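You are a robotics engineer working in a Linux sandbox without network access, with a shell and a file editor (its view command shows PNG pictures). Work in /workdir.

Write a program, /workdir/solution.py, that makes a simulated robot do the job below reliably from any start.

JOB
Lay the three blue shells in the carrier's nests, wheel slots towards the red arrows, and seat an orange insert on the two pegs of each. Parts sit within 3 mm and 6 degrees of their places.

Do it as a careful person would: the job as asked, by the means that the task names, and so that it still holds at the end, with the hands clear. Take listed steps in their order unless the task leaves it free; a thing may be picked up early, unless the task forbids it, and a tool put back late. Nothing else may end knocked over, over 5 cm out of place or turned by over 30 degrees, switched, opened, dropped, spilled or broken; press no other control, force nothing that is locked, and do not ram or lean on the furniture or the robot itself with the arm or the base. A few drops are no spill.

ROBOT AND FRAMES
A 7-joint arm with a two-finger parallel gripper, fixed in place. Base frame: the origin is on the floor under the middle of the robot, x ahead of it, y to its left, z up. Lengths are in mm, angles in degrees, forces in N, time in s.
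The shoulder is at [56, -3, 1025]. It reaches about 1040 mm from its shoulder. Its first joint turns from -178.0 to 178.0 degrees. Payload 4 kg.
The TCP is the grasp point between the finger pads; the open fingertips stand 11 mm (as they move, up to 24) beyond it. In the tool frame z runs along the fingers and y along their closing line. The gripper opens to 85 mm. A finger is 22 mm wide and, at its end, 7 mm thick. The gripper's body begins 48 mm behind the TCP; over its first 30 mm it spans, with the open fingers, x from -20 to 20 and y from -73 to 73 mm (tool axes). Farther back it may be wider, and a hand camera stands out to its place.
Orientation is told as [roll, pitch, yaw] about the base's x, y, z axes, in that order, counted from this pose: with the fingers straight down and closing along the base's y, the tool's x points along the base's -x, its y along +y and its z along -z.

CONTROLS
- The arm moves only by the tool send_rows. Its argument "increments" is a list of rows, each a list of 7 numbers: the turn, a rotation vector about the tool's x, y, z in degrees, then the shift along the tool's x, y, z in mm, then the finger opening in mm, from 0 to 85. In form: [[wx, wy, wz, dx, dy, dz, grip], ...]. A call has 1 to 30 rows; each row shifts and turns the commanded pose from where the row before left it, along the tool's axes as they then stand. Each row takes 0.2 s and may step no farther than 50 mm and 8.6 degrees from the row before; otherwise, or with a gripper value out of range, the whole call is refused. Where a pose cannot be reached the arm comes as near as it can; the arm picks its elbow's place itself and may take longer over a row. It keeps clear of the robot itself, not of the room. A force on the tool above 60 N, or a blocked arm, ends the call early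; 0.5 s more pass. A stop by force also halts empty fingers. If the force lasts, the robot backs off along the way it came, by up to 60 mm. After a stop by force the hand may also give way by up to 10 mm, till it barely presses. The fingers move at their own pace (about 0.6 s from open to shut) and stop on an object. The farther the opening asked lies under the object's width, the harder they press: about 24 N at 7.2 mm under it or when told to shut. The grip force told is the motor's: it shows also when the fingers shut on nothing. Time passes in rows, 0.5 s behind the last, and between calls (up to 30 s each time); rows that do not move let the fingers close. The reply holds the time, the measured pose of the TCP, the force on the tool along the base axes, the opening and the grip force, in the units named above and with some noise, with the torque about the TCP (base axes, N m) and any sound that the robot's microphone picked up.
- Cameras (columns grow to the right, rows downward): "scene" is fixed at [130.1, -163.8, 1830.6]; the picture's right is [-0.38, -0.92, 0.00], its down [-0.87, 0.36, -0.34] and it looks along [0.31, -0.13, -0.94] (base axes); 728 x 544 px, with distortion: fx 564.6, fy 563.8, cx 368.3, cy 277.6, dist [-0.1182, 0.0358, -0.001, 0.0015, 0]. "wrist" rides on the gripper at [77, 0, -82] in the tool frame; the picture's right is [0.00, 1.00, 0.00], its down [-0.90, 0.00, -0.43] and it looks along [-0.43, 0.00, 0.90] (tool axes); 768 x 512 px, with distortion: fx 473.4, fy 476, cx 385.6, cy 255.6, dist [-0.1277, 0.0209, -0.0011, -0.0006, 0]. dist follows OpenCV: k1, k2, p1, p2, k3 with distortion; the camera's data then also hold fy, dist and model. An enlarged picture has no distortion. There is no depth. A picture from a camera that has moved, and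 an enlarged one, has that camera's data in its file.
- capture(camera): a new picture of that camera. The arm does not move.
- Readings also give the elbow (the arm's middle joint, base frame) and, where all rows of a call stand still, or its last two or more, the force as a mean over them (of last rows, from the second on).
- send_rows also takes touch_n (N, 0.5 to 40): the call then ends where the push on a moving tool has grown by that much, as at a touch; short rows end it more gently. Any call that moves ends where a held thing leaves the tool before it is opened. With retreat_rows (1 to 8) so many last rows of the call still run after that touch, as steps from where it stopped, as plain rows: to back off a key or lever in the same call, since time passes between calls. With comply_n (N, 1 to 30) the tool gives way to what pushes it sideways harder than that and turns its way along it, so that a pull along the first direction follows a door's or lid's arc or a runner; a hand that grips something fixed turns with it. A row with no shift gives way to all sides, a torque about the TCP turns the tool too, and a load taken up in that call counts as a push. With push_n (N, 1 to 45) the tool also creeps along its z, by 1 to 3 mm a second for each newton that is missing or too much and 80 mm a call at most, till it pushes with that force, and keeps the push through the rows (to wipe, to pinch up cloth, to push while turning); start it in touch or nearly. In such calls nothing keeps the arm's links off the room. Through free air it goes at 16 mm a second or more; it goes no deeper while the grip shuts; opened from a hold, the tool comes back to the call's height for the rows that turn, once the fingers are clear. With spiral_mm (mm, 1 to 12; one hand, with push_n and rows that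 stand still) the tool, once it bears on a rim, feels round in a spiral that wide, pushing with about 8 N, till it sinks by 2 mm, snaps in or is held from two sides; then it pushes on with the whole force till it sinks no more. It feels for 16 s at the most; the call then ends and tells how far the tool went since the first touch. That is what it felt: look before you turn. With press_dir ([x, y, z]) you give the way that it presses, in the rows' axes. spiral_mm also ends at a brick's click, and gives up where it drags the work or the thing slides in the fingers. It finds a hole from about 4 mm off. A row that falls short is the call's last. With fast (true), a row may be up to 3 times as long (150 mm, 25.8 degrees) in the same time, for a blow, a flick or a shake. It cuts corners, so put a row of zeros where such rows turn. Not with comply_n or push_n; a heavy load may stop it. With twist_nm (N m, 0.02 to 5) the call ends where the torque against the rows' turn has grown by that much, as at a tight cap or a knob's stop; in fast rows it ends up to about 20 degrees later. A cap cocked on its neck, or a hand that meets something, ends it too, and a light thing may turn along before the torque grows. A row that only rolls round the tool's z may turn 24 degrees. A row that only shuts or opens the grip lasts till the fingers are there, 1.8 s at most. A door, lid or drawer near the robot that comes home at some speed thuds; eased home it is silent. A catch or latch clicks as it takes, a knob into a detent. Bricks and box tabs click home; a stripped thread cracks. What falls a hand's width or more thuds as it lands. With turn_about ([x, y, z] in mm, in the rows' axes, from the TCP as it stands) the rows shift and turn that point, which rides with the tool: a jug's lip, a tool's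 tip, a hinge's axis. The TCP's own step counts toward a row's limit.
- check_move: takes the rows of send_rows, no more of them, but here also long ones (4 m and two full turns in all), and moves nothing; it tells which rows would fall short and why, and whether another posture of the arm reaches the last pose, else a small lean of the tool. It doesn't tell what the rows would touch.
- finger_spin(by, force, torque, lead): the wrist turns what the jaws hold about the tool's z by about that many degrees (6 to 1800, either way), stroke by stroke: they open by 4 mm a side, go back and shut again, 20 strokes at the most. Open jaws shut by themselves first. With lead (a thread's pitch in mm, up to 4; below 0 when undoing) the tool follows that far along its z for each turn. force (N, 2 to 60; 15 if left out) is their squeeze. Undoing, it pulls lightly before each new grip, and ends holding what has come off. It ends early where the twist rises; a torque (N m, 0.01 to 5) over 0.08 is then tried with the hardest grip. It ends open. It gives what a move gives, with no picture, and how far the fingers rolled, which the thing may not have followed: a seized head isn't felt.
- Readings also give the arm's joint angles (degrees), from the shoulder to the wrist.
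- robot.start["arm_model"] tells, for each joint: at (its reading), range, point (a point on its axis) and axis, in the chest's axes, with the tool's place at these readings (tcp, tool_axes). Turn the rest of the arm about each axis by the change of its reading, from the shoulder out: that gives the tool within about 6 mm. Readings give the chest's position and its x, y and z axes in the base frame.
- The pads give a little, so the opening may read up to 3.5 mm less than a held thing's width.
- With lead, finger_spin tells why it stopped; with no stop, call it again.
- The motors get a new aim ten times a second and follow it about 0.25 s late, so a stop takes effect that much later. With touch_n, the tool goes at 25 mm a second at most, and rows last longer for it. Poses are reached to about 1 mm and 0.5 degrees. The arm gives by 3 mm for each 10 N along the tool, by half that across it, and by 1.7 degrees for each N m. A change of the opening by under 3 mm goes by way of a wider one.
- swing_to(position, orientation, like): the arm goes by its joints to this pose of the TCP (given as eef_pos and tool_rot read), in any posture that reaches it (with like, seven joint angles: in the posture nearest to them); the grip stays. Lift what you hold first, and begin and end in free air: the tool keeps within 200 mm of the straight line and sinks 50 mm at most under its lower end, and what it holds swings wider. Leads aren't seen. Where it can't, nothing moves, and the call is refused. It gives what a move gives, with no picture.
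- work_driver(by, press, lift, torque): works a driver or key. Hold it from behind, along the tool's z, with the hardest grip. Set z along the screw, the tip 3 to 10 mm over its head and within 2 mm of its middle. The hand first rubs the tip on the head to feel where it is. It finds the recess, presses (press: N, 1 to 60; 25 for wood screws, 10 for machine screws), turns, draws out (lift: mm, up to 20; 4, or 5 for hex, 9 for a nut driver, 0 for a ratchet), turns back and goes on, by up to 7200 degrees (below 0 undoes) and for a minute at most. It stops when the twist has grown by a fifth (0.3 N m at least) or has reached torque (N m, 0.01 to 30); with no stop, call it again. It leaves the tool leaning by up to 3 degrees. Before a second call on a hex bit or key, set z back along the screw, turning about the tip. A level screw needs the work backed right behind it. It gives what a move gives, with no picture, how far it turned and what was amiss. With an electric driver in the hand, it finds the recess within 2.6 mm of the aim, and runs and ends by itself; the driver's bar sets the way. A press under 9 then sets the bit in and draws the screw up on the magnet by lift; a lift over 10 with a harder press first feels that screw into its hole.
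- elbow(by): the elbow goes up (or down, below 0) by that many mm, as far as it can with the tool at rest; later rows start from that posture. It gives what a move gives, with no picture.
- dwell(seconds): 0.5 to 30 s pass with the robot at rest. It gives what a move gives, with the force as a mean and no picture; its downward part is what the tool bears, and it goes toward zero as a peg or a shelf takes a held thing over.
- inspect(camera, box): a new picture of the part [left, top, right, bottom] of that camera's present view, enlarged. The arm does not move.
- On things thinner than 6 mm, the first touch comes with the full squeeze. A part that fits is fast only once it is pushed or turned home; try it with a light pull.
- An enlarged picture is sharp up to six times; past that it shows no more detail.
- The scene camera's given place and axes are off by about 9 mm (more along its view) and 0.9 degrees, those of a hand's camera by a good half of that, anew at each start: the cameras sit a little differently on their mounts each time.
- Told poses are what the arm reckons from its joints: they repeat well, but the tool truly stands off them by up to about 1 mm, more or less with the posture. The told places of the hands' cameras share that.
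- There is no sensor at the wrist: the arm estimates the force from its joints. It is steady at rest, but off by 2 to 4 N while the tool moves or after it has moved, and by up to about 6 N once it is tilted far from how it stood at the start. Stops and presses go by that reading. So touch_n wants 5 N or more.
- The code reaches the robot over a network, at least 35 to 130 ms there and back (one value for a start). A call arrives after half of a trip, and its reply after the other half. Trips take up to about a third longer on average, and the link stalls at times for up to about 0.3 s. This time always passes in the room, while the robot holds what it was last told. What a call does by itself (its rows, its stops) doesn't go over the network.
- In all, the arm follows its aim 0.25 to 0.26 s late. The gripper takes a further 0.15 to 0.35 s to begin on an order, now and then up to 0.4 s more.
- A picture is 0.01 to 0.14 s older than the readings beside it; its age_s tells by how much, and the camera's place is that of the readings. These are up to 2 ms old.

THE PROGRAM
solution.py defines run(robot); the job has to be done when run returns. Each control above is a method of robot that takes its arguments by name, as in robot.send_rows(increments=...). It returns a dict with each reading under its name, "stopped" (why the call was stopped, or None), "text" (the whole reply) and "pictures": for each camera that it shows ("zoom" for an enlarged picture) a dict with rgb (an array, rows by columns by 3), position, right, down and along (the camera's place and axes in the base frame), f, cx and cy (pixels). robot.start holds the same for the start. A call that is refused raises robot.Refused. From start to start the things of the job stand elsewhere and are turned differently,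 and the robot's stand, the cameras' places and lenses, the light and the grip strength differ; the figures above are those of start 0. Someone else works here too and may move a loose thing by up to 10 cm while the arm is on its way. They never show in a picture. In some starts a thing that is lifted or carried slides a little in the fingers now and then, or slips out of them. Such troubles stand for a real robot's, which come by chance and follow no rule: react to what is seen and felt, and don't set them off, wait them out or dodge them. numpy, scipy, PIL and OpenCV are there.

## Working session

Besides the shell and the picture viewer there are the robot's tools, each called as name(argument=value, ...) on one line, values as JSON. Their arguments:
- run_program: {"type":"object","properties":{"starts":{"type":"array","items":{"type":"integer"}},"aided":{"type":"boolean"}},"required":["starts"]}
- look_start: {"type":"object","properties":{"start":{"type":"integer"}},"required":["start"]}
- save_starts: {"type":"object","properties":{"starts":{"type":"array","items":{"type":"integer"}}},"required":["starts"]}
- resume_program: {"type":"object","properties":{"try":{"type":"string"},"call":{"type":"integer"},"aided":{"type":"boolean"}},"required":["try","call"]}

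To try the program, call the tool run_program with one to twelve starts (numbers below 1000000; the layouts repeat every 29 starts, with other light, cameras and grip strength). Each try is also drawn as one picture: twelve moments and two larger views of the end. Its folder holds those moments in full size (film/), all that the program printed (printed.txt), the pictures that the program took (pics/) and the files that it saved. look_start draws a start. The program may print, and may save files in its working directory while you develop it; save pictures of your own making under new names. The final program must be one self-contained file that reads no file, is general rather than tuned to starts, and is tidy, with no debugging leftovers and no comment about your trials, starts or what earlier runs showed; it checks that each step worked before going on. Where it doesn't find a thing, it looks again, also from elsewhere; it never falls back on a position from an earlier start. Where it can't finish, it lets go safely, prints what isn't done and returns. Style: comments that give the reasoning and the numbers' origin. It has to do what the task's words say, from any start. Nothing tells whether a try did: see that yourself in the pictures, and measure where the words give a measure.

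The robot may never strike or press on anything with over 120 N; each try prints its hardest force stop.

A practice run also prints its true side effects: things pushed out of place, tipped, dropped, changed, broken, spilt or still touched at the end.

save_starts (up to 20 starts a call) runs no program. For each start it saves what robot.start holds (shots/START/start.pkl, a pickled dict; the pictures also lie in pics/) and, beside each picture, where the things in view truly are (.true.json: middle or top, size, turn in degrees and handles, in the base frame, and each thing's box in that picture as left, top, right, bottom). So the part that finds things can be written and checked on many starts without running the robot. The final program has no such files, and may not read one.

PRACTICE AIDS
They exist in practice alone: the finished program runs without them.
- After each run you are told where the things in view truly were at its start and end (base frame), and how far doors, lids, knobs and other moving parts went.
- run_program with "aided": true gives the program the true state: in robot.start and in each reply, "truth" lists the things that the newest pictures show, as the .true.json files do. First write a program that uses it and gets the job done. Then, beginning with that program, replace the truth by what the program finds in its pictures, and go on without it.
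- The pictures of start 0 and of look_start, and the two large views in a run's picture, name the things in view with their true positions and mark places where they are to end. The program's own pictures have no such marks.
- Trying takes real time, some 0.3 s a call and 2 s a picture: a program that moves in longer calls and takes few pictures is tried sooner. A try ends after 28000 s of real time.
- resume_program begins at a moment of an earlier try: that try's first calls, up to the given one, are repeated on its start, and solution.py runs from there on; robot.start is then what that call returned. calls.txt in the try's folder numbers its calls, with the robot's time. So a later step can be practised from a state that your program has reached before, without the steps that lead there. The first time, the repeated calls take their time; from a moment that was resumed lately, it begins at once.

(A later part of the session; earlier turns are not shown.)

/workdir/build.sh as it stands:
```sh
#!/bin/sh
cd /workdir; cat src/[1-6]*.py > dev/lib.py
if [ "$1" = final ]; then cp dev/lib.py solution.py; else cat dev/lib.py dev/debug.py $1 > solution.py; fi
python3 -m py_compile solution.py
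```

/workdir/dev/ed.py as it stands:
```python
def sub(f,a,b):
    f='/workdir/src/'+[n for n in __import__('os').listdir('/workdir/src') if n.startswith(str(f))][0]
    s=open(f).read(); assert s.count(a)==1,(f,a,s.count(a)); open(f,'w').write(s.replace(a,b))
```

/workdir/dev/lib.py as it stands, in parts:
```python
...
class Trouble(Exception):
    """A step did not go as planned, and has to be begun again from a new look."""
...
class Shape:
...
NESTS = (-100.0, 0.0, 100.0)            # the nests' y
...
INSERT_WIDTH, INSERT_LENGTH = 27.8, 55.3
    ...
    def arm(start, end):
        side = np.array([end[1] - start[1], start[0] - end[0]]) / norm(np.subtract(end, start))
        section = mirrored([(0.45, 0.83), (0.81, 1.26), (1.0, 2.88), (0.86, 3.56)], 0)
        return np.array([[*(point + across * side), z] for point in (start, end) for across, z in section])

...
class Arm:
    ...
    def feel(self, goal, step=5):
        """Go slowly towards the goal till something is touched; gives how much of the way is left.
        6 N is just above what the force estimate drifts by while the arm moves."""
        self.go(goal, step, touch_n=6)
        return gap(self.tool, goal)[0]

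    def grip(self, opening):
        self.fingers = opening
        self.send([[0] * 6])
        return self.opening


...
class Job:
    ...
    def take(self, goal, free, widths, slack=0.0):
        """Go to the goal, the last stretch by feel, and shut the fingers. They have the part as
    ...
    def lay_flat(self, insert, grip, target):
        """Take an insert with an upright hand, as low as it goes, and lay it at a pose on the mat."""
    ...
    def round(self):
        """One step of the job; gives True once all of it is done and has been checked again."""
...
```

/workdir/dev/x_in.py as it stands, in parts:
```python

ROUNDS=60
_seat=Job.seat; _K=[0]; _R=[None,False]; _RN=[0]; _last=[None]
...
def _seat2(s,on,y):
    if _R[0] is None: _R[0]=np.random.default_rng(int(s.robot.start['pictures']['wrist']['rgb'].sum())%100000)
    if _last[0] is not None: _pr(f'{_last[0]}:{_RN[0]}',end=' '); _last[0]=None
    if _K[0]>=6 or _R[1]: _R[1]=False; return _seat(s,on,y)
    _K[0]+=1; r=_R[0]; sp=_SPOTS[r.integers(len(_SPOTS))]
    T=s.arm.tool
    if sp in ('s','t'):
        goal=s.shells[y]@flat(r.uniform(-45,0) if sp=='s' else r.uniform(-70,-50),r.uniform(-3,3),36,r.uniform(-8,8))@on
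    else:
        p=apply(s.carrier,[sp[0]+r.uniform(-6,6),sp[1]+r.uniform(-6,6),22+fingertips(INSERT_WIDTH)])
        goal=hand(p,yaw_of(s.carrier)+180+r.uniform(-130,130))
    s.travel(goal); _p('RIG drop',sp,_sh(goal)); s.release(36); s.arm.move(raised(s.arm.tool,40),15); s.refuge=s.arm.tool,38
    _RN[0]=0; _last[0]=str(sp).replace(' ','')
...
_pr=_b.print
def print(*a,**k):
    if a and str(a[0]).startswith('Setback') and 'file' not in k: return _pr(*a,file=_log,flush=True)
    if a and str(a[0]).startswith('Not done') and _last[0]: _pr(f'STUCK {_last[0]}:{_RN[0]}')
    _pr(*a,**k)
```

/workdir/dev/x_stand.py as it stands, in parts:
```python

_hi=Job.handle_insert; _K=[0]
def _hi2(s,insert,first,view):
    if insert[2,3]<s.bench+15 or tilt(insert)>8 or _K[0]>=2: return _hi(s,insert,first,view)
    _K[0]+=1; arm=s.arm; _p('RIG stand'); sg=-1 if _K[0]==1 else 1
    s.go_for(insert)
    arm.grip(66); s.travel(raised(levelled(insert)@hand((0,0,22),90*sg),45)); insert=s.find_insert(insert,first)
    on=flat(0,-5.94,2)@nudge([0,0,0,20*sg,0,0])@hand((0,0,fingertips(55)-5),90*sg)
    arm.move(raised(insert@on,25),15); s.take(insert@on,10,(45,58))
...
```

```bash
cd /workdir/dev; python3 rs.py 034_start1133 3 45 | cut -c1-200; echo; python3 rs.py 034_start1137 3 40 | cut -c1-200
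```

```text
3 L91 v32(-65 234 6 y-88) g28 RIG drop s (-20 100 58 y-179) g0
4 L125 v42(-20 98 5 y1 t1,5) flat[-90 16 5]->-16 328 f3 g27 put
5 L150 v47(-3 234 6 y-93) g28 RIG drop s (-15 101 58 y-174) g0
6 L185 v57(-12 100 4 y2 t2,3) flat[-90 0 5]->58 340 f3 g28 put
7 L210 v62(-16 328 -12 y1) g28 RIG drop s (-28 100 61 y-178) g0
8 L246 v72(-21 100 5 y4 t1,6) flat[75 -23 5]->-17 329 f3 g1 put
9 L272 v77(-23 328 -6 y-35 t3,6) flat[90 13 10]->-105 375 f8 !DOWN
10 L296 v82(58 234 6 y-88) g28 RIG drop s (-34 100 58 y-1) g0
11 L329 S lay_shell g79
12 L358 S lay_shell g79
13 L381 S lay_shell g79
14 L404 S lay_shell g79
15 L427 S lay_shell g79
16 L450 S lay_shell g79
17 L473 S lay_shell g79
18 L496 S lay_shell g79
19 L519 S lay_shell g79
20 L542 S lay_shell g79
21 L569 v156(-24 103 5 y-23 t2,6) flat[-60 23 5]->-22 329 f4 !DOWN
22 L602 v167(-24 103 5 y-23 t2,7) flat[-75 16 5]->-23 329 f5 !DOWN
23 L635 v178(-24 103 5 y-24 t2,6) flat[-75 23 5]->-22 329 f5 !DOWN
24 L668 v189(-23 103 5 y-24 t2,6) flat[-90 8 5]->-22 329 f4 !DOWN
25 L701 v199:- v201(65 345 -12 y-6) g28 RIG drop s (-29 94 61 y178) g0
26 L739 v211(-50 139 0 y58) flat[-34 3 10]->-46 328 f1 g43 put
27 L766 v216(-79 102 -2 y-11 t-0,-18) flat[90 13 10]->23 327 f0 g28 put
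28 L794 v221(-46 327 -12 y62) g28 RIG drop s (-24 1 61 y-174) g0
29 L829 S lay_shell g79
30 L853 v237(-21 0 5 y4 t1,6) flat[75 -23 5]->-53 329 f3 g0 !CLOSE
31 L887 v248(-29 3 6 y17 t2,9) flat[75 -23 5]->-58 329 f6 !DOWN
32 L920 v259(22 329 -12 y-11) g28 seat
33 L953 v269(-28 3 6 y15 t2,9) flat[60 -16 5]->-23 330 f7 !DOWN
34 L986 v279:- v281(-26 2 6 y13 t2,7) flat[75 -16 5]->-15 328 f5 !DOWN
35 L1020 v291:- v293(-26 3 6 y12 t2,8) flat[75 -16 5]->-21 329 f7 !DOWN
36 L1054 v303:- v305(-19 99 5 y2 t2,5) flat[75 -16 5]->-16 328 f4 g28 put !arm was stopped: stopped in ro
37 L1094 v316(-34 344 -12 y-118) g4 !CLOSE
38 L1112 v320(-32 338 1 y65 t41,79) flat[-34 3 10]->20 328 f1 g4 put
39 L1139 v325(18 333 1 y113 t-39,80) lay_over g4 put
40 L1165 v329(74 331 -11 y-179) g28 seat
41 L1199 v338:- v340(-26 3 6 y11 t2,7) flat[-90 16 5]->-21 329 f7 !DOWN
42 L1233 v350:- v352(-25 2 6 y8 t1,7) flat[60 -23 5]->-20 328 f5 !DOWN
43 L1267 v362:- v364(-27 2 6 y14 t2,8) flat[75 -23 5]->-22 328 f5 !DOWN
44 L1301 v374:- v376(-27 4 6 y11 t2,8) flat[60 -16 5]->-64 327 f7 !DOWN

3 L90 v32(-66 234 6 y-88) g28 RIG drop s (-41 102 59 y177) g0
4 L124 v42(-19 99 5 y3 t1,5) flat[-90 8 5]->-18 331 f3 g28 put
5 L151 v47(-4 234 6 y-93) g28 RIG drop s (-5 99 58 y-179) g0
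6 L186 v57(-5 99 6 y-0 t12,1) flat[-90 8 5]->59 328 f3 !DOWN
7 L219 v68(-19 331 -11 y1) g28 RIG drop t (-54 -2 61 y-176) g0
8 L254 v78(-19 -1 5 y7 t0,6) flat[-90 16 5]->-18 330 f4 g27 put
9 L279 v83(-18 330 -11 y6) g28 RIG drop s (-18 -3 61 y177) g0
10 L315 v93(-15 1 5 y-6 t2,3) flat[-90 16 5]->-14 330 f3 g27 put
11 L340 v98(-14 330 -11 y-7) g28 RIG drop s (-14 2 61 y177) g0
12 L376 v108(-14 0 4 y-1 t2,3) flat[-90 16 5]->-13 329 f3 !DOWN
13 L409 v119(-14 0 4 y-1 t2,3) flat[-90 23 5]->-13 329 f4 !DOWN
14 L442 v130(57 235 6 y-89) g28 RIG drop s (-23 -102 59 y7) g0
15 L478 v140(-5 100 6 y0 t11,1) flat[-90 0 5]->-5 327 f3 !DOWN
16 L511 v151(-14 0 5 y-1 t2,3) flat[-90 8 5]->-13 329 f3 g28 put
17 L536 v156(-13 330 -12 y-1) g28 seat
18 L570 v166(-6 100 6 y0 t11,1) flat[-90 0 5]->-5 328 f3 !DOWN
19 L603 v176:- v177:- v179:- v181:- v182:- v184:- v186:- v188(-15 -99 4 y-9 t2,3) flat[-90 16 5]->-26 -207 f5 !DOWN
20 L647 v199(36 50 0 y-43) flat[-15 16 5]->37 330 f10 !DOWN
21 L681 S lay_shell g79
22 L708 v217(36 50 0 y-43) flat[-45 -8 5]->37 330 f10 !DOWN
23 L742 S lay_shell g79
24 L769 v235(36 50 0 y-43) flat[0 16 5]->37 330 f8 !DOWN
25 L803 S lay_shell g79
26 L830 v252:- v254(36 50 0 y-43) flat[0 8 5]->37 331 f9 !DOWN
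27 L865 S lay_shell g79
28 L892 v271:- v273(36 50 0 y-43) flat[15 16 5]->37 331 f9 !DOWN
29 L929 S lay_shell g79
30 L956 v290:- v292(36 50 0 y-43) flat[15 16 5]->37 330 f9 !DOWN
31 L993 S lay_shell g79
32 L1020 v309:- v311(36 50 0 y-43) flat[-15 16 5]->37 330 f9 !DOWN
33 L1056 v321:- v323(36 50 0 y-43) flat[-15 16 5]->37 330 f10 !DOWN
34 L1091 S lay_shell g79
35 L1119 v340:- v342(36 50 0 y-43) flat[0 16 5]->37 330 f9 !DOWN
36 L1154 S lay_shell g79
37 L1181 v359:- v361(36 50 0 y-43) flat[0 8 5]->37 331 f8 !DOWN
38 L1217 v371:- v373(36 50 0 y-43) flat[15 16 5]->37 330 f9 !DOWN
39 L1254 S lay_shell g79
```

```bash
cd /workdir; L=runs/034_start1133/log.txt; sed -n 315,380p $L | cut -c1-150 | grep -v "move " ; echo ...; grep -n "locate \[v[0-9]*\] \[SHELL\]" $L | sed -n '/^\(3[89]\|4\|5[0-6]\)[0-9]*:/p' | cut -c1-130 | awk 'NR%4==0' | head -14; cd dev; python3 rs.py 034_start1133 45 70 | cut -c1-160
```

```text
      grip 0  -> 0.00 (-35.2 100.6 99.0 y-1.2 t0.2,0.4) op 0.0 F [1.6, -2.9, -1.0] t 418.4 [-61, 36, -40, 102, 28, 53, 142]
      grip 38  -> 38.00 (-35.2 100.6 99.0 y-1.2 t0.2,0.4) op 38.0 F [0.8, -2.3, -1.7] t 419.8 [-61, 36, -40, 102, 28, 53, 142]
>> check  100.00
    locate [v84] [SHELL] (0.0 100.0 0.0 y-0.0 t0.0,0.0) -> [(-0.1 100.0 -0.1 y-1.3 t-0.4,-0.1) 0.38]
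>> check  0.00
    locate [v85] [SHELL] (-0.0 0.0 0.0 y-0.0 t0.0,0.0) -> [(0.2 -0.0 0.6 y-0.2 t0.1,0.4) 0.80]
    locate [v86] [INSERT] (0.2 -0.0 2.6 y-0.2 t0.1,0.4) -> [(0.2 -0.0 2.6 y-0.2 t0.1,0.4) 0.00]
>> check  -100.00
    locate [v87] [SHELL] (0.0 -100.0 0.0 y-0.0 t0.0,0.0) -> [(0.5 -100.3 0.5 y0.1 t0.2,0.3) 0.79]
    locate [v88] [INSERT] (0.5 -100.3 2.5 y0.1 t0.2,0.3) -> [(0.5 -100.3 2.5 y0.1 t0.2,0.3) 0.00]
>> shell_round 
    spot_shells v90 (95.4 25.7 -12.0 y0.0 t0.0,0.0)  -> []
    spot_shells v91 (95.4 25.7 -12.0 y0.0 t0.0,0.0)  -> []
    spot_shells v92 (95.4 25.7 -12.0 y0.0 t0.0,0.0)  -> []
    spot_shells v93 (95.4 25.7 -12.0 y0.0 t0.0,0.0)  -> [(-0.6 322.3 -12.0 y164.7 t0.0,0.0)]
    fit_shell v94 (-0.6 322.3 -12.0 y164.7 t0.0,0.0) -> (-3.1 321.1 -9.1 y-14.8 t-0.3,0.2)
>> lay_shell  (-3.1 321.1 -9.1 y-14.8 t-0.3,0.2) 100.00
      grip 85.00  -> 85.10 (-70.7 221.9 336.7 y179.9 t12.2,-23.9) op 85.1 F [0.2, -2.0, -0.8] t 447.2 [-10, -1, 7, 102, 0, 52, -28]
    locate [v95] [SHELL] (-3.1 321.1 -9.1 y-14.8 t-0.3,0.2) -> [(-2.1 321.6 -11.3 y-14.9 t0.1,0.2) 0.98]
>> take  (3.8 320.0 19.6 y165.1 t0.1,0.2) 14 [75.60 82.60]
      feel (3.8 320.0 19.6 y165.1 t0.1,0.2) 2.50  -> 1.07 (4.1 319.0 19.3 y164.9 t0.2,0.5) op 85.1 F [-1.2, -4.1, 0.6] t 454.6 [-8, 48, 8, 82, -8, 50,
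      grip 0  -> 79.40 (4.1 319.3 19.8 y164.9 t0.2,0.3) op 79.4 F [-1.9, -3.4, 0.8] t 456.8 [-8, 48, 8, 82, -8, 50, -42]
    locate [v96] [SHELL] (-0.3 100.1 44.7 y-0.2 t-0.0,-0.1) -> [(-1.0 100.2 44.0 y-0.3 t0.0,-0.2) 0.90]
      feel (6.7 99.9 27.7 y-179.8 t-0.0,0.1) 2  -> 7.95 (7.0 99.7 35.6 y-179.7 t-0.0,0.2) op 79.4 F [-3.1, -3.0, 1.2] t 464.9 [-33, 39, 4, 99, -4, 42,
      grip 85.00  -> 85.10 (7.2 99.9 35.6 y-179.7 t-0.0,0.2) op 85.1 F [-1.8, -2.9, -0.7] t 466.6 [-33, 39, 4, 99, -4, 42, -6]
>> check  100.00
    locate [v97] [SHELL] (0.0 100.0 0.0 y-0.0 t0.0,0.0) -> [(-2.8 100.1 5.2 y0.1 t0.5,6.6) 0.90]
>> shell_round 
    spot_shells v99 (95.4 25.7 -12.0 y0.0 t0.0,0.0)  -> [(-1.9 103.4 -12.0 y174.7 t0.0,0.0)]
    fit_shell v100 (-1.9 103.4 -12.0 y174.7 t0.0,0.0) -> (-2.9 98.5 7.0 y0.1 t-0.0,6.0)
>> lay_shell  (-2.9 98.5 7.0 y0.1 t-0.0,6.0) 100.00
      grip 85.00  -> 85.10 (-22.4 3.5 337.8 y-180.0 t-0.7,-16.7) op 85.1 F [0.1, -3.1, -0.5] t 473.5 [-39, 5, 9, 92, -1, 66, 3]
    locate [v101] [SHELL] (-2.9 98.5 7.0 y0.1 t-0.0,6.0) -> [(-2.6 99.9 4.7 y0.2 t0.6,6.4) 0.93]
>> take  (6.9 99.6 34.9 y-179.8 t0.6,6.4) 14 [75.60 82.60]
      feel (6.9 99.6 34.9 y-179.8 t0.6,6.4) 2.50  -> 0.51 (7.0 99.1 34.9 y-179.8 t0.6,6.4) op 85.1 F [-0.7, -2.2, -0.3] t 480.5 [-34, 43, 4, 92, -5, 5
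      grip 0  -> 79.40 (7.2 99.5 35.9 y-179.8 t0.6,6.3) op 79.4 F [-1.5, -1.8, -0.1] t 482.2 [-34, 42, 4, 92, -5, 52, -4]
    locate [v102] [SHELL] (0.1 100.0 45.3 y-0.3 t0.1,0.3) -> [(-0.4 99.8 44.5 y-0.5 t-0.3,0.4) 0.90]
      feel (6.4 99.9 27.8 y-179.8 t0.4,-0.1) 2  -> 7.93 (5.9 100.2 35.7 y-179.6 t0.6,0.0) op 79.4 F [-1.3, -2.3, 1.7] t 488.7 [-33, 39, 4, 99, -5, 42,
      grip 85.00  -> 85.10 (6.0 100.3 35.6 y-179.5 t0.6,0.0) op 85.1 F [-0.8, -4.1, -0.7] t 489.9 [-33, 39, 4, 99, -5, 42, -5]
>> check  100.00
    locate [v103] [SHELL] (0.0 100.0 0.0 y-0.0 t0.0,0.0) -> [(-3.7 100.3 5.1 y0.2 t0.3,6.8) 0.91]
...
389:    locate [v107] [SHELL] (-3.8 99.3 6.9 y0.3 t-0.2,6.2) -> [(-3.7 100.5 5.0 y0.3 t0.4,6.7) 0.94]
419:    locate [v114] [SHELL] (0.6 100.0 45.2 y-0.3 t-0.1,0.2) -> [(0.5 100.0 44.3 y-0.2 t-0.1,-0.0) 0.90]
449:    locate [v121] [SHELL] (0.0 100.0 0.0 y-0.0 t0.0,0.0) -> [(-4.1 99.4 4.4 y0.1 t-0.6,6.6) 0.91]
481:    locate [v131] [SHELL] (-3.2 98.7 6.7 y-0.2 t-1.4,5.7) -> [(-3.2 99.8 4.5 y-0.2 t-0.9,6.0) 0.95]
511:    locate [v138] [SHELL] (-0.4 100.5 45.9 y-0.1 t0.0,0.0) -> [(-0.5 100.4 44.4 y0.1 t-0.3,-0.3) 0.90]
541:    locate [v145] [SHELL] (0.0 100.0 0.0 y-0.0 t0.0,0.0) -> [(-1.7 100.1 3.1 y0.2 t0.0,4.2) 0.91]
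567:    locate [v152] [SHELL] (0.0 100.0 0.0 y-0.0 t0.0,0.0) -> [(0.5 100.2 0.7 y0.2 t0.2,0.4) 0.89]
45 L1335 v386:- v388(-25 5 6 y3 t1,8) flat[-90 23 5]->-23 328 f6 !DOWN
46 L1369 v398:- v400(-26 5 6 y9 t2,8) flat[45 -16 5]->-13 327 f7 !DOWN
47 L1403 v410:- v412(-26 4 6 y0 t2,7) flat[-90 16 5]->-63 328 f6 !DOWN
48 L1437 v422:- v423:- v425:- v427:- v428:- v429:- v431:- v432:- v434:- !oose insert was found
49 L1456 v436:- v437:- v439:- v441:- v442:- v443:- v445:- v446:- v448:- !oose insert was found
50 L1475 v450:- v451:- v453:- v455:- v456:- v457:- v459:- v460:- v462:- !oose insert was found
51 L1494 v464:- v465:- v467:- v469:- v470:- v471:- v473:- v474:- v476:- !oose insert was found
52 L1513 v478:- v479:- v481:- v483:- v484:- v485:- v487:- v488:- v490:- !oose insert was found
```

```bash
cd /workdir; L=runs/034_start1133/log.txt; sed -n 246,271p $L | cut -c1-150 | grep -v "move "; sed -n 272,295p $L | cut -c1-140 | grep -v "move "; sed -n 1420,1437p $L | cut -c1-150; cd dev; python3 h.py 034_start1133 72 75 77 97 412 422
```

```text
>> insert_round 
      swing (-44.5 158.5 338.3 y180.0 t6.7,-20.1)  -> None (-44.5 158.5 338.2 y-179.8 t6.8,-20.0) op 38.0 F [0.7, -2.0, 1.4] t 329.3 [-35, 3, -9, 96, 
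    fit_insert [v71] [429.4, -253.2, 774.5] 27.65 -> (-21.8 100.1 7.7 y4.2 t1.5,6.2)
>> handle_insert  (-21.8 100.1 7.7 y4.2 t1.5,6.2) v71 v70 {0.0, -100.0}
    free_spot  v70 [429.6, -252.3, 779.2] -> [593.6, -92.3, 759.5]
      grip 37.80  -> 38.00 (-44.5 158.5 338.1 y-179.8 t6.8,-20.0) op 38.0 F [0.6, -2.5, 1.3] t 332.9 [-35, 3, -9, 96, 0, 60, -18]
    fit_insert [v71 v72] [429.6, -252.3, 779.2] 15 -> (-21.7 100.7 5.6 y4.1 t1.8,6.1)
>> lay_flat  (-21.7 100.7 5.6 y4.1 t1.8,6.1) [75 -23 5.00] (-17.8 329.2 -12.0 y4.1 t0.0,0.0)
      grip 28.14  -> 28.10 (-21.7 100.1 75.8 y-175.8 t0.0,0.0) op 28.1 F [0.1, -2.3, -0.1] t 340.5 [-38, 33, -4, 102, 3, 45, -9]
    locate [v74] [INSERT] (-21.7 100.7 5.6 y4.1 t1.8,6.1) -> [(-21.8 100.4 5.4 y4.2 t1.5,6.3) 0.99]
>> take  (1.1 98.5 25.6 y169.1 t0.0,0.0) 25 [1 57.30] 1.47
      feel (1.1 98.5 25.6 y169.1 t0.0,0.0) 2.50  -> 3.69 (0.8 99.4 29.1 y169.5 t0.1,-0.1) op 28.1 F [-2.4, -1.3, 1.5] t 347.6 [-36, 39, -1, 101, 1, 40
      grip 0  -> 1.50 (0.9 99.8 30.0 y169.4 t0.2,-0.1) op 1.5 F [2.2, -0.6, 4.5] t 349.1 [-36, 39, -1, 101, 1, 40, -21]
>> put_down   (5.0 327.0 12.1 y169.1 t0.0,0.0) 28.14
>> bring_insert  (5.0 327.0 37.1 y169.1 t0.0,0.0)
      feel (5.0 327.0 9.1 y169.1 t0.0,0.0) 2.50  -> 10.38 (5.6 327.2 19.4 y168.9 t0.0,0.0) op 0.0 F [-0.6, -3.8, 5.0] t 358.1 [-11, 49, 1, 81, -1, 50,
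      grip 28.14  -> 28.10 (5.6 326.2 18.4 y168.9 t0.0,0.0) op 28.1 F [-2.9, -2.9, 3.7] t 359.3 [-11, 49, 1, 81, -1, 50, -44]
>> insert_round 
    fit_insert [v76] [587.1, -91.4, 774.5] 27.65 -> (-23.9 326.8 -5.2 y-35.7 t3.3,7.4)
>> handle_insert  (-23.9 326.8 -5.2 y-35.7 t3.3,7.4) v76 v75 {0.0, 100.0, -100.0}
    free_spot  v75 [587.6, -89.8, 766.3] -> [563.6, 2.2, 759.5]
      grip 37.80  -> 38.00 (-43.6 158.9 338.3 y-180.0 t6.4,-20.1) op 38.0 F [-0.7, -2.5, 0.6] t 369.0 [-24, 2, 3, 96, 0, 60, -18]
    fit_insert [v76 v77] [587.6, -89.8, 766.3] 15 -> (-23.2 328.1 -6.1 y-35.8 t3.2,6.6)
>> lay_flat  (-23.2 328.1 -6.1 y-35.8 t3.2,6.6) [90 13 10.00] (-105.7 375.3 -12.0 y-35.8 t0.0,0.0)
      grip 36.61  -> 36.90 (-23.8 326.4 61.9 y144.1 t-0.1,-0.1) op 36.9 F [-0.5, -2.7, 0.1] t 378.1 [-7, 43, 4, 85, -4, 53, -68]
    locate [v79] [INSERT] (-23.2 328.1 -6.1 y-35.8 t3.2,6.6) -> [(-23.1 328.2 -6.3 y-35.8 t3.3,6.7) 0.99]
>> take  (-33.3 336.2 16.8 y144.2 t0.0,0.0) 25 [1 57.30] 0.57
      feel (-33.3 336.2 16.8 y144.2 t0.0,0.0) 2.50  -> 8.45 (-32.7 336.6 25.2 y144.1 t0.3,0.3) op 36.5 F [-1.4, -4.3, 2.0] t 385.8 [-6, 46, 
      grip 33.11  -> 32.30 (-33.0 336.5 25.1 y144.1 t0.3,0.3) op 32.3 F [-1.6, -1.9, 0.5] t 387.1 [-6, 46, 4, 87, -5, 48, -68]
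!! take the fingers did not get down to the part
Setback: the fingers did not get down to the part
>> recover 
      grip 28.10  -> 27.70 (-9.4 5.0 31.6 y-179.6 t-0.1,-0.1) op 27.7 F [0.0, -3.9, 0.9] t 1657.2 [-55, 38, -12, 104, 12, 39, -9]
!! take the fingers did not get down to the part
Setback: the fingers did not get down to the part
>> recover 
      move (-9.4 5.0 76.0 y-179.6 t-0.1,-0.1) 15  -> None (-9.3 5.3 76.3 y-179.6 t-0.1,-0.2) op 27.7 F [-1.3, -1.6, -0.8] t 1658.6 [-56, 34, -13, 102,
>> check  0.00
      move (-25.0 -0.0 76.0 y180.0 t0.0,0.0) 40  -> None (-25.0 -0.2 75.7 y179.9 t-0.1,-0.1) op 27.7 F [0.3, -2.2, -0.2] t 1659.6 [-57, 32, -13, 104, 
    locate [v415] [SHELL] (-0.0 0.0 0.0 y-0.0 t0.0,0.0) -> [(0.4 0.0 0.5 y-0.4 t0.1,0.3) 0.68]
    locate [v416] [INSERT] (0.4 0.0 2.5 y-0.4 t0.1,0.3) -> [(0.4 0.0 2.5 y-0.4 t0.1,0.3) 0.00]
>> check  -100.00
      move (-25.0 -100.0 76.0 y180.0 t0.0,0.0) 40  -> None (-25.6 -100.4 74.8 y179.8 t0.1,-0.0) op 27.7 F [-0.2, -2.0, 0.2] t 1661.7 [-69, 34, -13, 10
    locate [v417] [SHELL] (0.0 -100.0 0.0 y-0.0 t0.0,0.0) -> [(-0.2 -99.1 0.6 y-0.2 t0.7,-0.6) 0.65]
    locate [v418] [INSERT] (-0.2 -99.1 2.6 y-0.2 t0.7,-0.6) -> [(-0.2 -99.2 2.7 y-0.3 t0.5,-0.3) 0.99]
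>> check  100.00
      move (-25.0 100.0 76.0 y180.0 t0.0,0.0) 40  -> None (-25.7 100.6 76.8 y-179.7 t0.0,0.0) op 27.7 F [-0.4, -2.5, 0.6] t 1664.3 [-44, 33, -13, 103,
    locate [v419] [SHELL] (0.0 100.0 0.0 y-0.0 t0.0,0.0) -> [(0.4 100.8 0.5 y0.4 t0.3,0.5) 0.62]
    locate [v420] [INSERT] (0.4 100.8 2.5 y0.4 t0.3,0.5) -> [(0.1 100.5 2.5 y0.1 t0.2,-0.2) 0.99]
>> insert_round 
```

View /tmp/a.png

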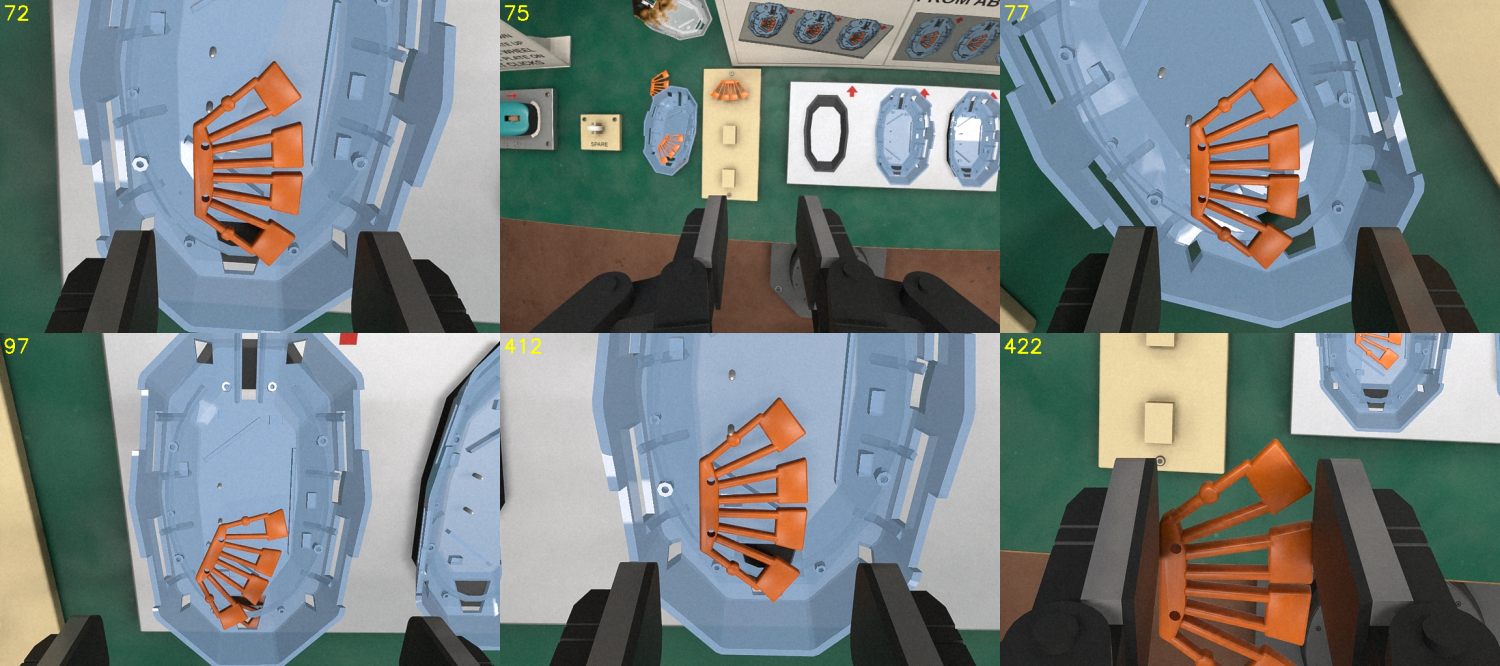

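```bash
cd /workdir/dev; python3 - <<'E'
from ed import sub
sub(6,'''        if arm.feel(goal, 2.5) > 2.8 + slack:
            arm.grip(opening - 3.5)     # they may be wedged in a shell, and would lift it
            raise Trouble("the fingers did not get down to the part")
        if not widths[0] < arm.grip(0) < widths[1]:
            arm.grip(opening)
            raise Trouble("the fingers did not close on the part as they should")
''','''        if arm.feel(goal, 2.5) > 2.8 + slack:
            arm.grip(max(opening - 4, min(opening, widths[1])))
            raise Trouble("the fingers did not get down to the part")
        if not widths[0] < arm.grip(0) < widths[1]:
            arm.grip(min(opening, arm.opening + 6))
            raise Trouble("the fingers did not close on the part as they should")
''')
sub(6,'''        self.take(goal, 25, (1, INSERT_LENGTH + 2), slack)      # however it settles between the pads
''','''        # Its top edge will do for a hold, and it may settle any way round; but a peg is 1.5 thick.
        self.take(goal, 25, (2.5, span + 4), slack + 4)
''')
E
cd ..; ./build.sh dev/x_in.py; grep -h "grip 0  ->" -B3 runs/03[2-4]*/log.txt | grep -A3 ">> take" | grep -E "57.30|grip 0" | awk '/57.30/{f=1;next} f{print $4; f=0}' | sort -n | awk '{printf "%s ",$1}'; echo; python3 - <<'E'
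import re,glob
out=[]
for f in glob.glob('/workdir/runs/03[2-4]*/log.txt'):
    L=open(f).read()
    for m in re.finditer(r'>> lay_flat[^\n]*\[(\S+) (\S+)(?: (\S+))?\][^\n]*\n\s+grip (\S+)(?:(?!>> lay_flat|!!).)*?grip 0  -> (\S+)',L,re.S):
        out.append(round(float(m[5])-(float(m[4])-float(m[3] or 10)),1))
print(sorted(out))
E
```

```text
0.00 0.00 1.50 3.70 4.20 26.00 27.40 27.50 27.50 27.50 27.50 27.50 27.50 27.50 27.50 27.60 27.60 27.60 27.70 27.70 27.90 27.90 27.90 27.90 28.00 28.00 28.00 28.00 28.10 28.10 28.10 28.10 28.10 28.80 28.90 40.10 40.80 41.40 43.30 43.50 43.70 43.70 44.30 44.80 44.90 45.20 49.30 54.70 55.10 55.40 55.50 55.60 55.90 56.00 56.00 56.00 56.10 56.10 56.20 56.20 
[-65.2, -64.9, -64.4, -63.7, -63.7, -63.6, -63.6, -62.3, -55.1, -55.0, -41.4, -37.8, -36.3, -36.1, -35.9, -35.8, -35.5, -34.6, -27.8, -24.5, -23.1, -22.1, -21.6, -13.1, -12.1, -11.9, -11.7, -11.1, -10.9, -10.6, -10.3, -10.2, -9.9, -9.9, -9.9, -9.8, -9.7, -9.7, -9.6, -9.5, -9.4, -9.3, -9.3, -9.3, -9.3, -9.2, -9.1, -9.0, -9.0, -8.8, -4.9, -3.2, -1.9, -1.7, -1.2, 0.1, 0.5, 0.8, 0.9, 0.9, 0.9, 0.9, 0.9, 0.9, 0.9, 0.9, 1.0, 1.0, 1.1, 1.1, 1.3, 1.3, 1.4, 1.4, 1.4, 1.5, 1.5, 1.7, 3.1]
```

```bash
cd /workdir/dev; python3 - <<'E'
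from ed import sub
sub(6,'''            arm.grip(max(opening - 4, min(opening, widths[1])))
''','''            if opening - 4 > widths[1]:
                arm.grip(opening - 4)       # left wedged between a shell's walls, they would lift it
''')
sub(6,'''            arm.grip(min(opening, arm.opening + 6))
''','''            arm.grip(min(opening, arm.opening + 6))     # just enough to free whatever they caught
''')
s=open('x_in.py').read()
s=s.replace("if _K[0]>=6 or _R[1]:","if _K[0]>=5 or _R[1] or s.shells.keys()!=set(NESTS) or _in[0]:")
s=s.replace("    if _last[0] is not None: _pr(f'{_last[0]}:{_RN[0]}',end=' '); _last[0]=None\n","")
s=s.replace("ROUNDS=60","ROUNDS=45; _in=[False]")
s+='''
_hi=Job.handle_insert
def _hi2(s,insert,first,ov,empty):
    _in[0]=len(empty)+len(s.seated)<3
    return _hi(s,insert,first,ov,empty)
Job.handle_insert=_hi2
'''
s=s.replace("    if a and str(a[0]).startswith('Not done') and _last[0]: _pr(f'STUCK {_last[0]}:{_RN[0]}')\n","")
open('x_in.py','w').write(s)
E
cd ..; ./build.sh dev/x_in.py
```

```text
(no output)
```

run_program(starts=[1133,1137])

```text
start 1133: the program ran to its end; ended at 788 s after 503 calls; force stops 0; side effects: none; picture: runs/035_start1133/film.png
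truly, at the start (base frame, mm): blue mouse shell middle [184.0, -465.0, 774.0], turned -54.0 degrees; orange button insert middle [494.0, -126.0, 780.0], turned -133.0 degrees; blue mouse shell middle [111.0, -546.0, 774.0], turned -43.0 degrees; orange button insert middle [537.0, -170.0, 780.0], turned -138.0 degrees; blue mouse shell middle [5.0, -669.0, 774.0], turned 128.0 degrees; orange button insert middle [581.0, -214.0, 780.0], turned -134.0 degrees; leaflet middle [514.0, -443.0, 902.0], turned -135.0 degrees; shell carrier middle [375.0, -339.0, 769.0], turned -135.0 degrees
truly, at the end (base frame, mm): blue mouse shell middle [445.0, -269.0, 786.0], turned -45.0 degrees; orange button insert middle [445.0, -269.0, 776.0], turned -45.0 degrees; blue mouse shell middle [375.0, -339.0, 786.0], turned -46.0 degrees; orange button insert middle [305.0, -410.0, 776.0], turned -45.0 degrees; blue mouse shell middle [305.0, -409.0, 786.0], turned -45.0 degrees; orange button insert middle [375.0, -339.0, 776.0], turned -45.0 degrees; leaflet middle [514.0, -443.0, 902.0], turned -135.0 degrees; shell carrier middle [375.0, -339.0, 769.0], turned -135.0 degrees
Done: three shells lie in the nests, each with an insert seated on its pegs.

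start 1137: the program ran to its end; ended at 1211 s after 999 calls; force stops 0; side effects: none; picture: runs/035_start1137/film.png
truly, at the start (base frame, mm): blue mouse shell middle [377.0, -293.0, 774.0], turned 68.0 degrees; orange button insert middle [388.0, 210.0, 780.0], turned -88.0 degrees; blue mouse shell middle [509.0, -330.0, 774.0], turned -98.0 degrees; orange button insert middle [450.0, 210.0, 780.0], turned -93.0 degrees; blue mouse shell middle [408.0, -531.0, 774.0], turned 137.0 degrees; orange button insert middle [512.0, 210.0, 780.0], turned -89.0 degrees; leaflet middle [627.0, 0.0, 902.0], turned -90.0 degrees; shell carrier middle [455.0, -25.0, 769.0], turned -90.0 degrees; mouse shell middle [818.0, 39.0, 793.0], turned 107.0 degrees; mouse shell middle [848.0, -8.0, 808.0], turned 105.0 degrees; mouse shell middle [811.0, 44.0, 774.0], turned 91.0 degrees; mouse shell middle [883.0, -32.0, 783.0], turned 80.0 degrees; scorched mouse shell middle [630.0, 300.0, 774.0], turned 62.0 degrees; mouse shell middle [880.0, 113.0, 797.0], turned 24.0 degrees
truly, at the end (base frame, mm): blue mouse shell middle [455.0, -25.0, 786.0], turned 0.0 degrees; orange button insert middle [424.0, -16.0, 782.0], turned 35.0 degrees; blue mouse shell middle [454.0, 76.0, 786.0], turned 0.0 degrees; orange button insert middle [455.0, 75.0, 776.0], turned 0.0 degrees; blue mouse shell middle [455.0, -124.0, 786.0], turned 0.0 degrees; orange button insert middle [455.0, -124.0, 776.0], turned 0.0 degrees; shell carrier middle [455.0, -25.0, 769.0], turned -90.0 degrees; leaflet middle [627.0, 0.0, 902.0], turned -90.0 degrees; scorched mouse shell middle [630.0, 300.0, 774.0], turned 62.0 degrees; mouse shell middle [811.0, 44.0, 774.0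], turned 91.0 degrees; mouse shell middle [818.0, 39.0, 793.0], turned 107.0 degrees; mouse shell middle [848.0, -8.0, 808.0], turned 105.0 degrees
Not done: 0 of the shells are not known to lie in a nest, and 1 of the inserts are not known to be seated.
```

```bash
cd /workdir/dev; python3 rs.py 035_start1133 3 45 | cut -c1-150; echo; python3 rs.py 035_start1137 3 45 | cut -c1-130
```

```text
3 L91 v32(-64 234 6 y-88) g28 RIG drop s (-20 101 59 y-179) g0
4 L126 v42(-12 104 6 y8 t14,4) flat[60 -23 5]->-29 327 f4 g4 put
5 L151 v47(-2 234 6 y-93) g28 RIG drop s (-14 101 58 y-175) g0
6 L186 v57(-8 97 5 y21 t-2,4) flat[-30 0 5]->39 329 f3 g24 put
7 L211 v62(-35 338 2 y-23 t83,-32) lay_over g4 put
8 L236 v66(-86 382 -12 y177) g28 RIG drop s (-28 100 61 y-179) g0
9 L272 S lay_shell g79
10 L296 v82(-58 91 22 y-53 t0,-10) flat[34 3 10]->-54 329 f0 g43 put
11 L320 v87(-54 327 -12 y-58) g28 RIG drop s (-34 99 61 y178) g0
12 L356 v97(-18 98 5 y9 t0,6) flat[75 -16 5]->-15 329 f3 g27 put
13 L381 v102(-21 333 -12 y-8) g28 RIG drop s (-30 96 61 y178) g0
14 L417 v112(-2 103 5 y20 t11,0) flat[-30 0 5]->-10 329 f2 g41 put
15 L442 v117(-9 330 -12 y39) g28 seat
16 L476 v127(59 234 6 y-89) g28 seat
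17 L508 v137(38 314 0 y-94 t-13,-88) lay_over g4 put
18 L533 v141(-9 322 -12 y-179) g28 seat

3 L90 v32(-67 234 6 y-88) g28 RIG drop s (-40 102 58 y177) g0
4 L124 v42(-22 99 6 y7 t1,6) flat[75 -23 5]->-22 330 f3 g0 !CLOSE
5 L157 S lay_shell g79
6 L181 v59(-5 234 6 y-93) g28 seat
7 L213 v69(-32 108 8 y30 t9,14) flat[30 16 5]->-32 327 f17 !DOWN
8 L244 v80(57 235 6 y-88) g28 seat
9 L276 v90(-32 107 8 y30 t9,14) flat[45 16 5]->3 326 f18 !DOWN
10 L306 S
11 L314 v104:- v106(-31 107 8 y30 t9,14) flat[45 8 5]->-31 327 f19 !DOWN
12 L346 S lay_shell g79
13 L373 v123:- v125(-33 108 8 y30 t9,14) flat[60 8 5]->-32 328 f20 !DOWN
14 L406 v135:- v137(-32 107 8 y29 t9,14) flat[45 0 5]->-40 327 f21 !DOWN
15 L439 v147:- v149(-32 107 8 y31 t10,14) flat[30 16 5]->-40 327 f17 !DOWN
16 L471 v159:- v161(-32 107 8 y30 t9,14) flat[60 0 5]->7 327 f16 !DOWN
17 L503 S lay_shell g79
18 L527 v177:- v179(-32 108 8 y30 t10,14) flat[45 8 5]->-32 327 f19 !DOWN
19 L560 v189:- v191(-31 107 8 y30 t9,14) flat[45 16 5]->-27 327 f18 !DOWN
20 L592 v201:- v203(-31 107 8 y30 t9,14) flat[45 16 5]->0 327 f18 !DOWN
21 L623 S lay_shell g79
22 L650 v220:- v222(-33 107 8 y30 t9,14) flat[60 8 5]->-12 327 f19 !DOWN
23 L683 v232:- v234(-32 109 8 y30 t10,14) flat[30 16 5]->-32 328 f17 !DOWN
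24 L715 v244:- v246(-32 108 8 y30 t10,14) flat[45 8 5]->-32 327 f20 !DOWN
25 L748 v256:- v258(-32 108 8 y30 t9,14) flat[45 8 5]->-39 327 f20 !DOWN
26 L781 v268:- v270(-32 107 8 y30 t9,14) flat[45 16 5]->-27 327 f17 !DOWN
27 L812 S lay_shell g79
28 L839 v287:- v289(-32 109 8 y30 t10,14) flat[15 16 5]->-32 329 f15 !DOWN
29 L871 v299:- v301(-31 107 8 y31 t9,14) flat[45 -8 5]->-31 331 f16 !DOWN
30 L901 S lay_shell g79 !thing lies under the shell put
31 L951 S lay_shell g80 !thing lies under the shell put
32 L982 S lay_shell g80 !thing lies under the shell put
33 L1013 S lay_shell g79 !thing lies under the shell put
34 L1044 S
35 L1052 S lay_shell g79
36 L1076 S
37 L1084 v362(-30 9 8 y32 t10,14) flat[30 16 5]->-30 329 f17 !DOWN
38 L1114 S lay_shell g79
39 L1141 v380(-31 9 8 y33 t10,15) flat[60 0 5]->-31 329 f17 !DOWN
40 L1172 S lay_shell g79
41 L1196 v397(-31 9 8 y33 t10,15) flat[60 0 5]->-30 329 f17 !DOWN
42 L1227 S lay_shell g79
```

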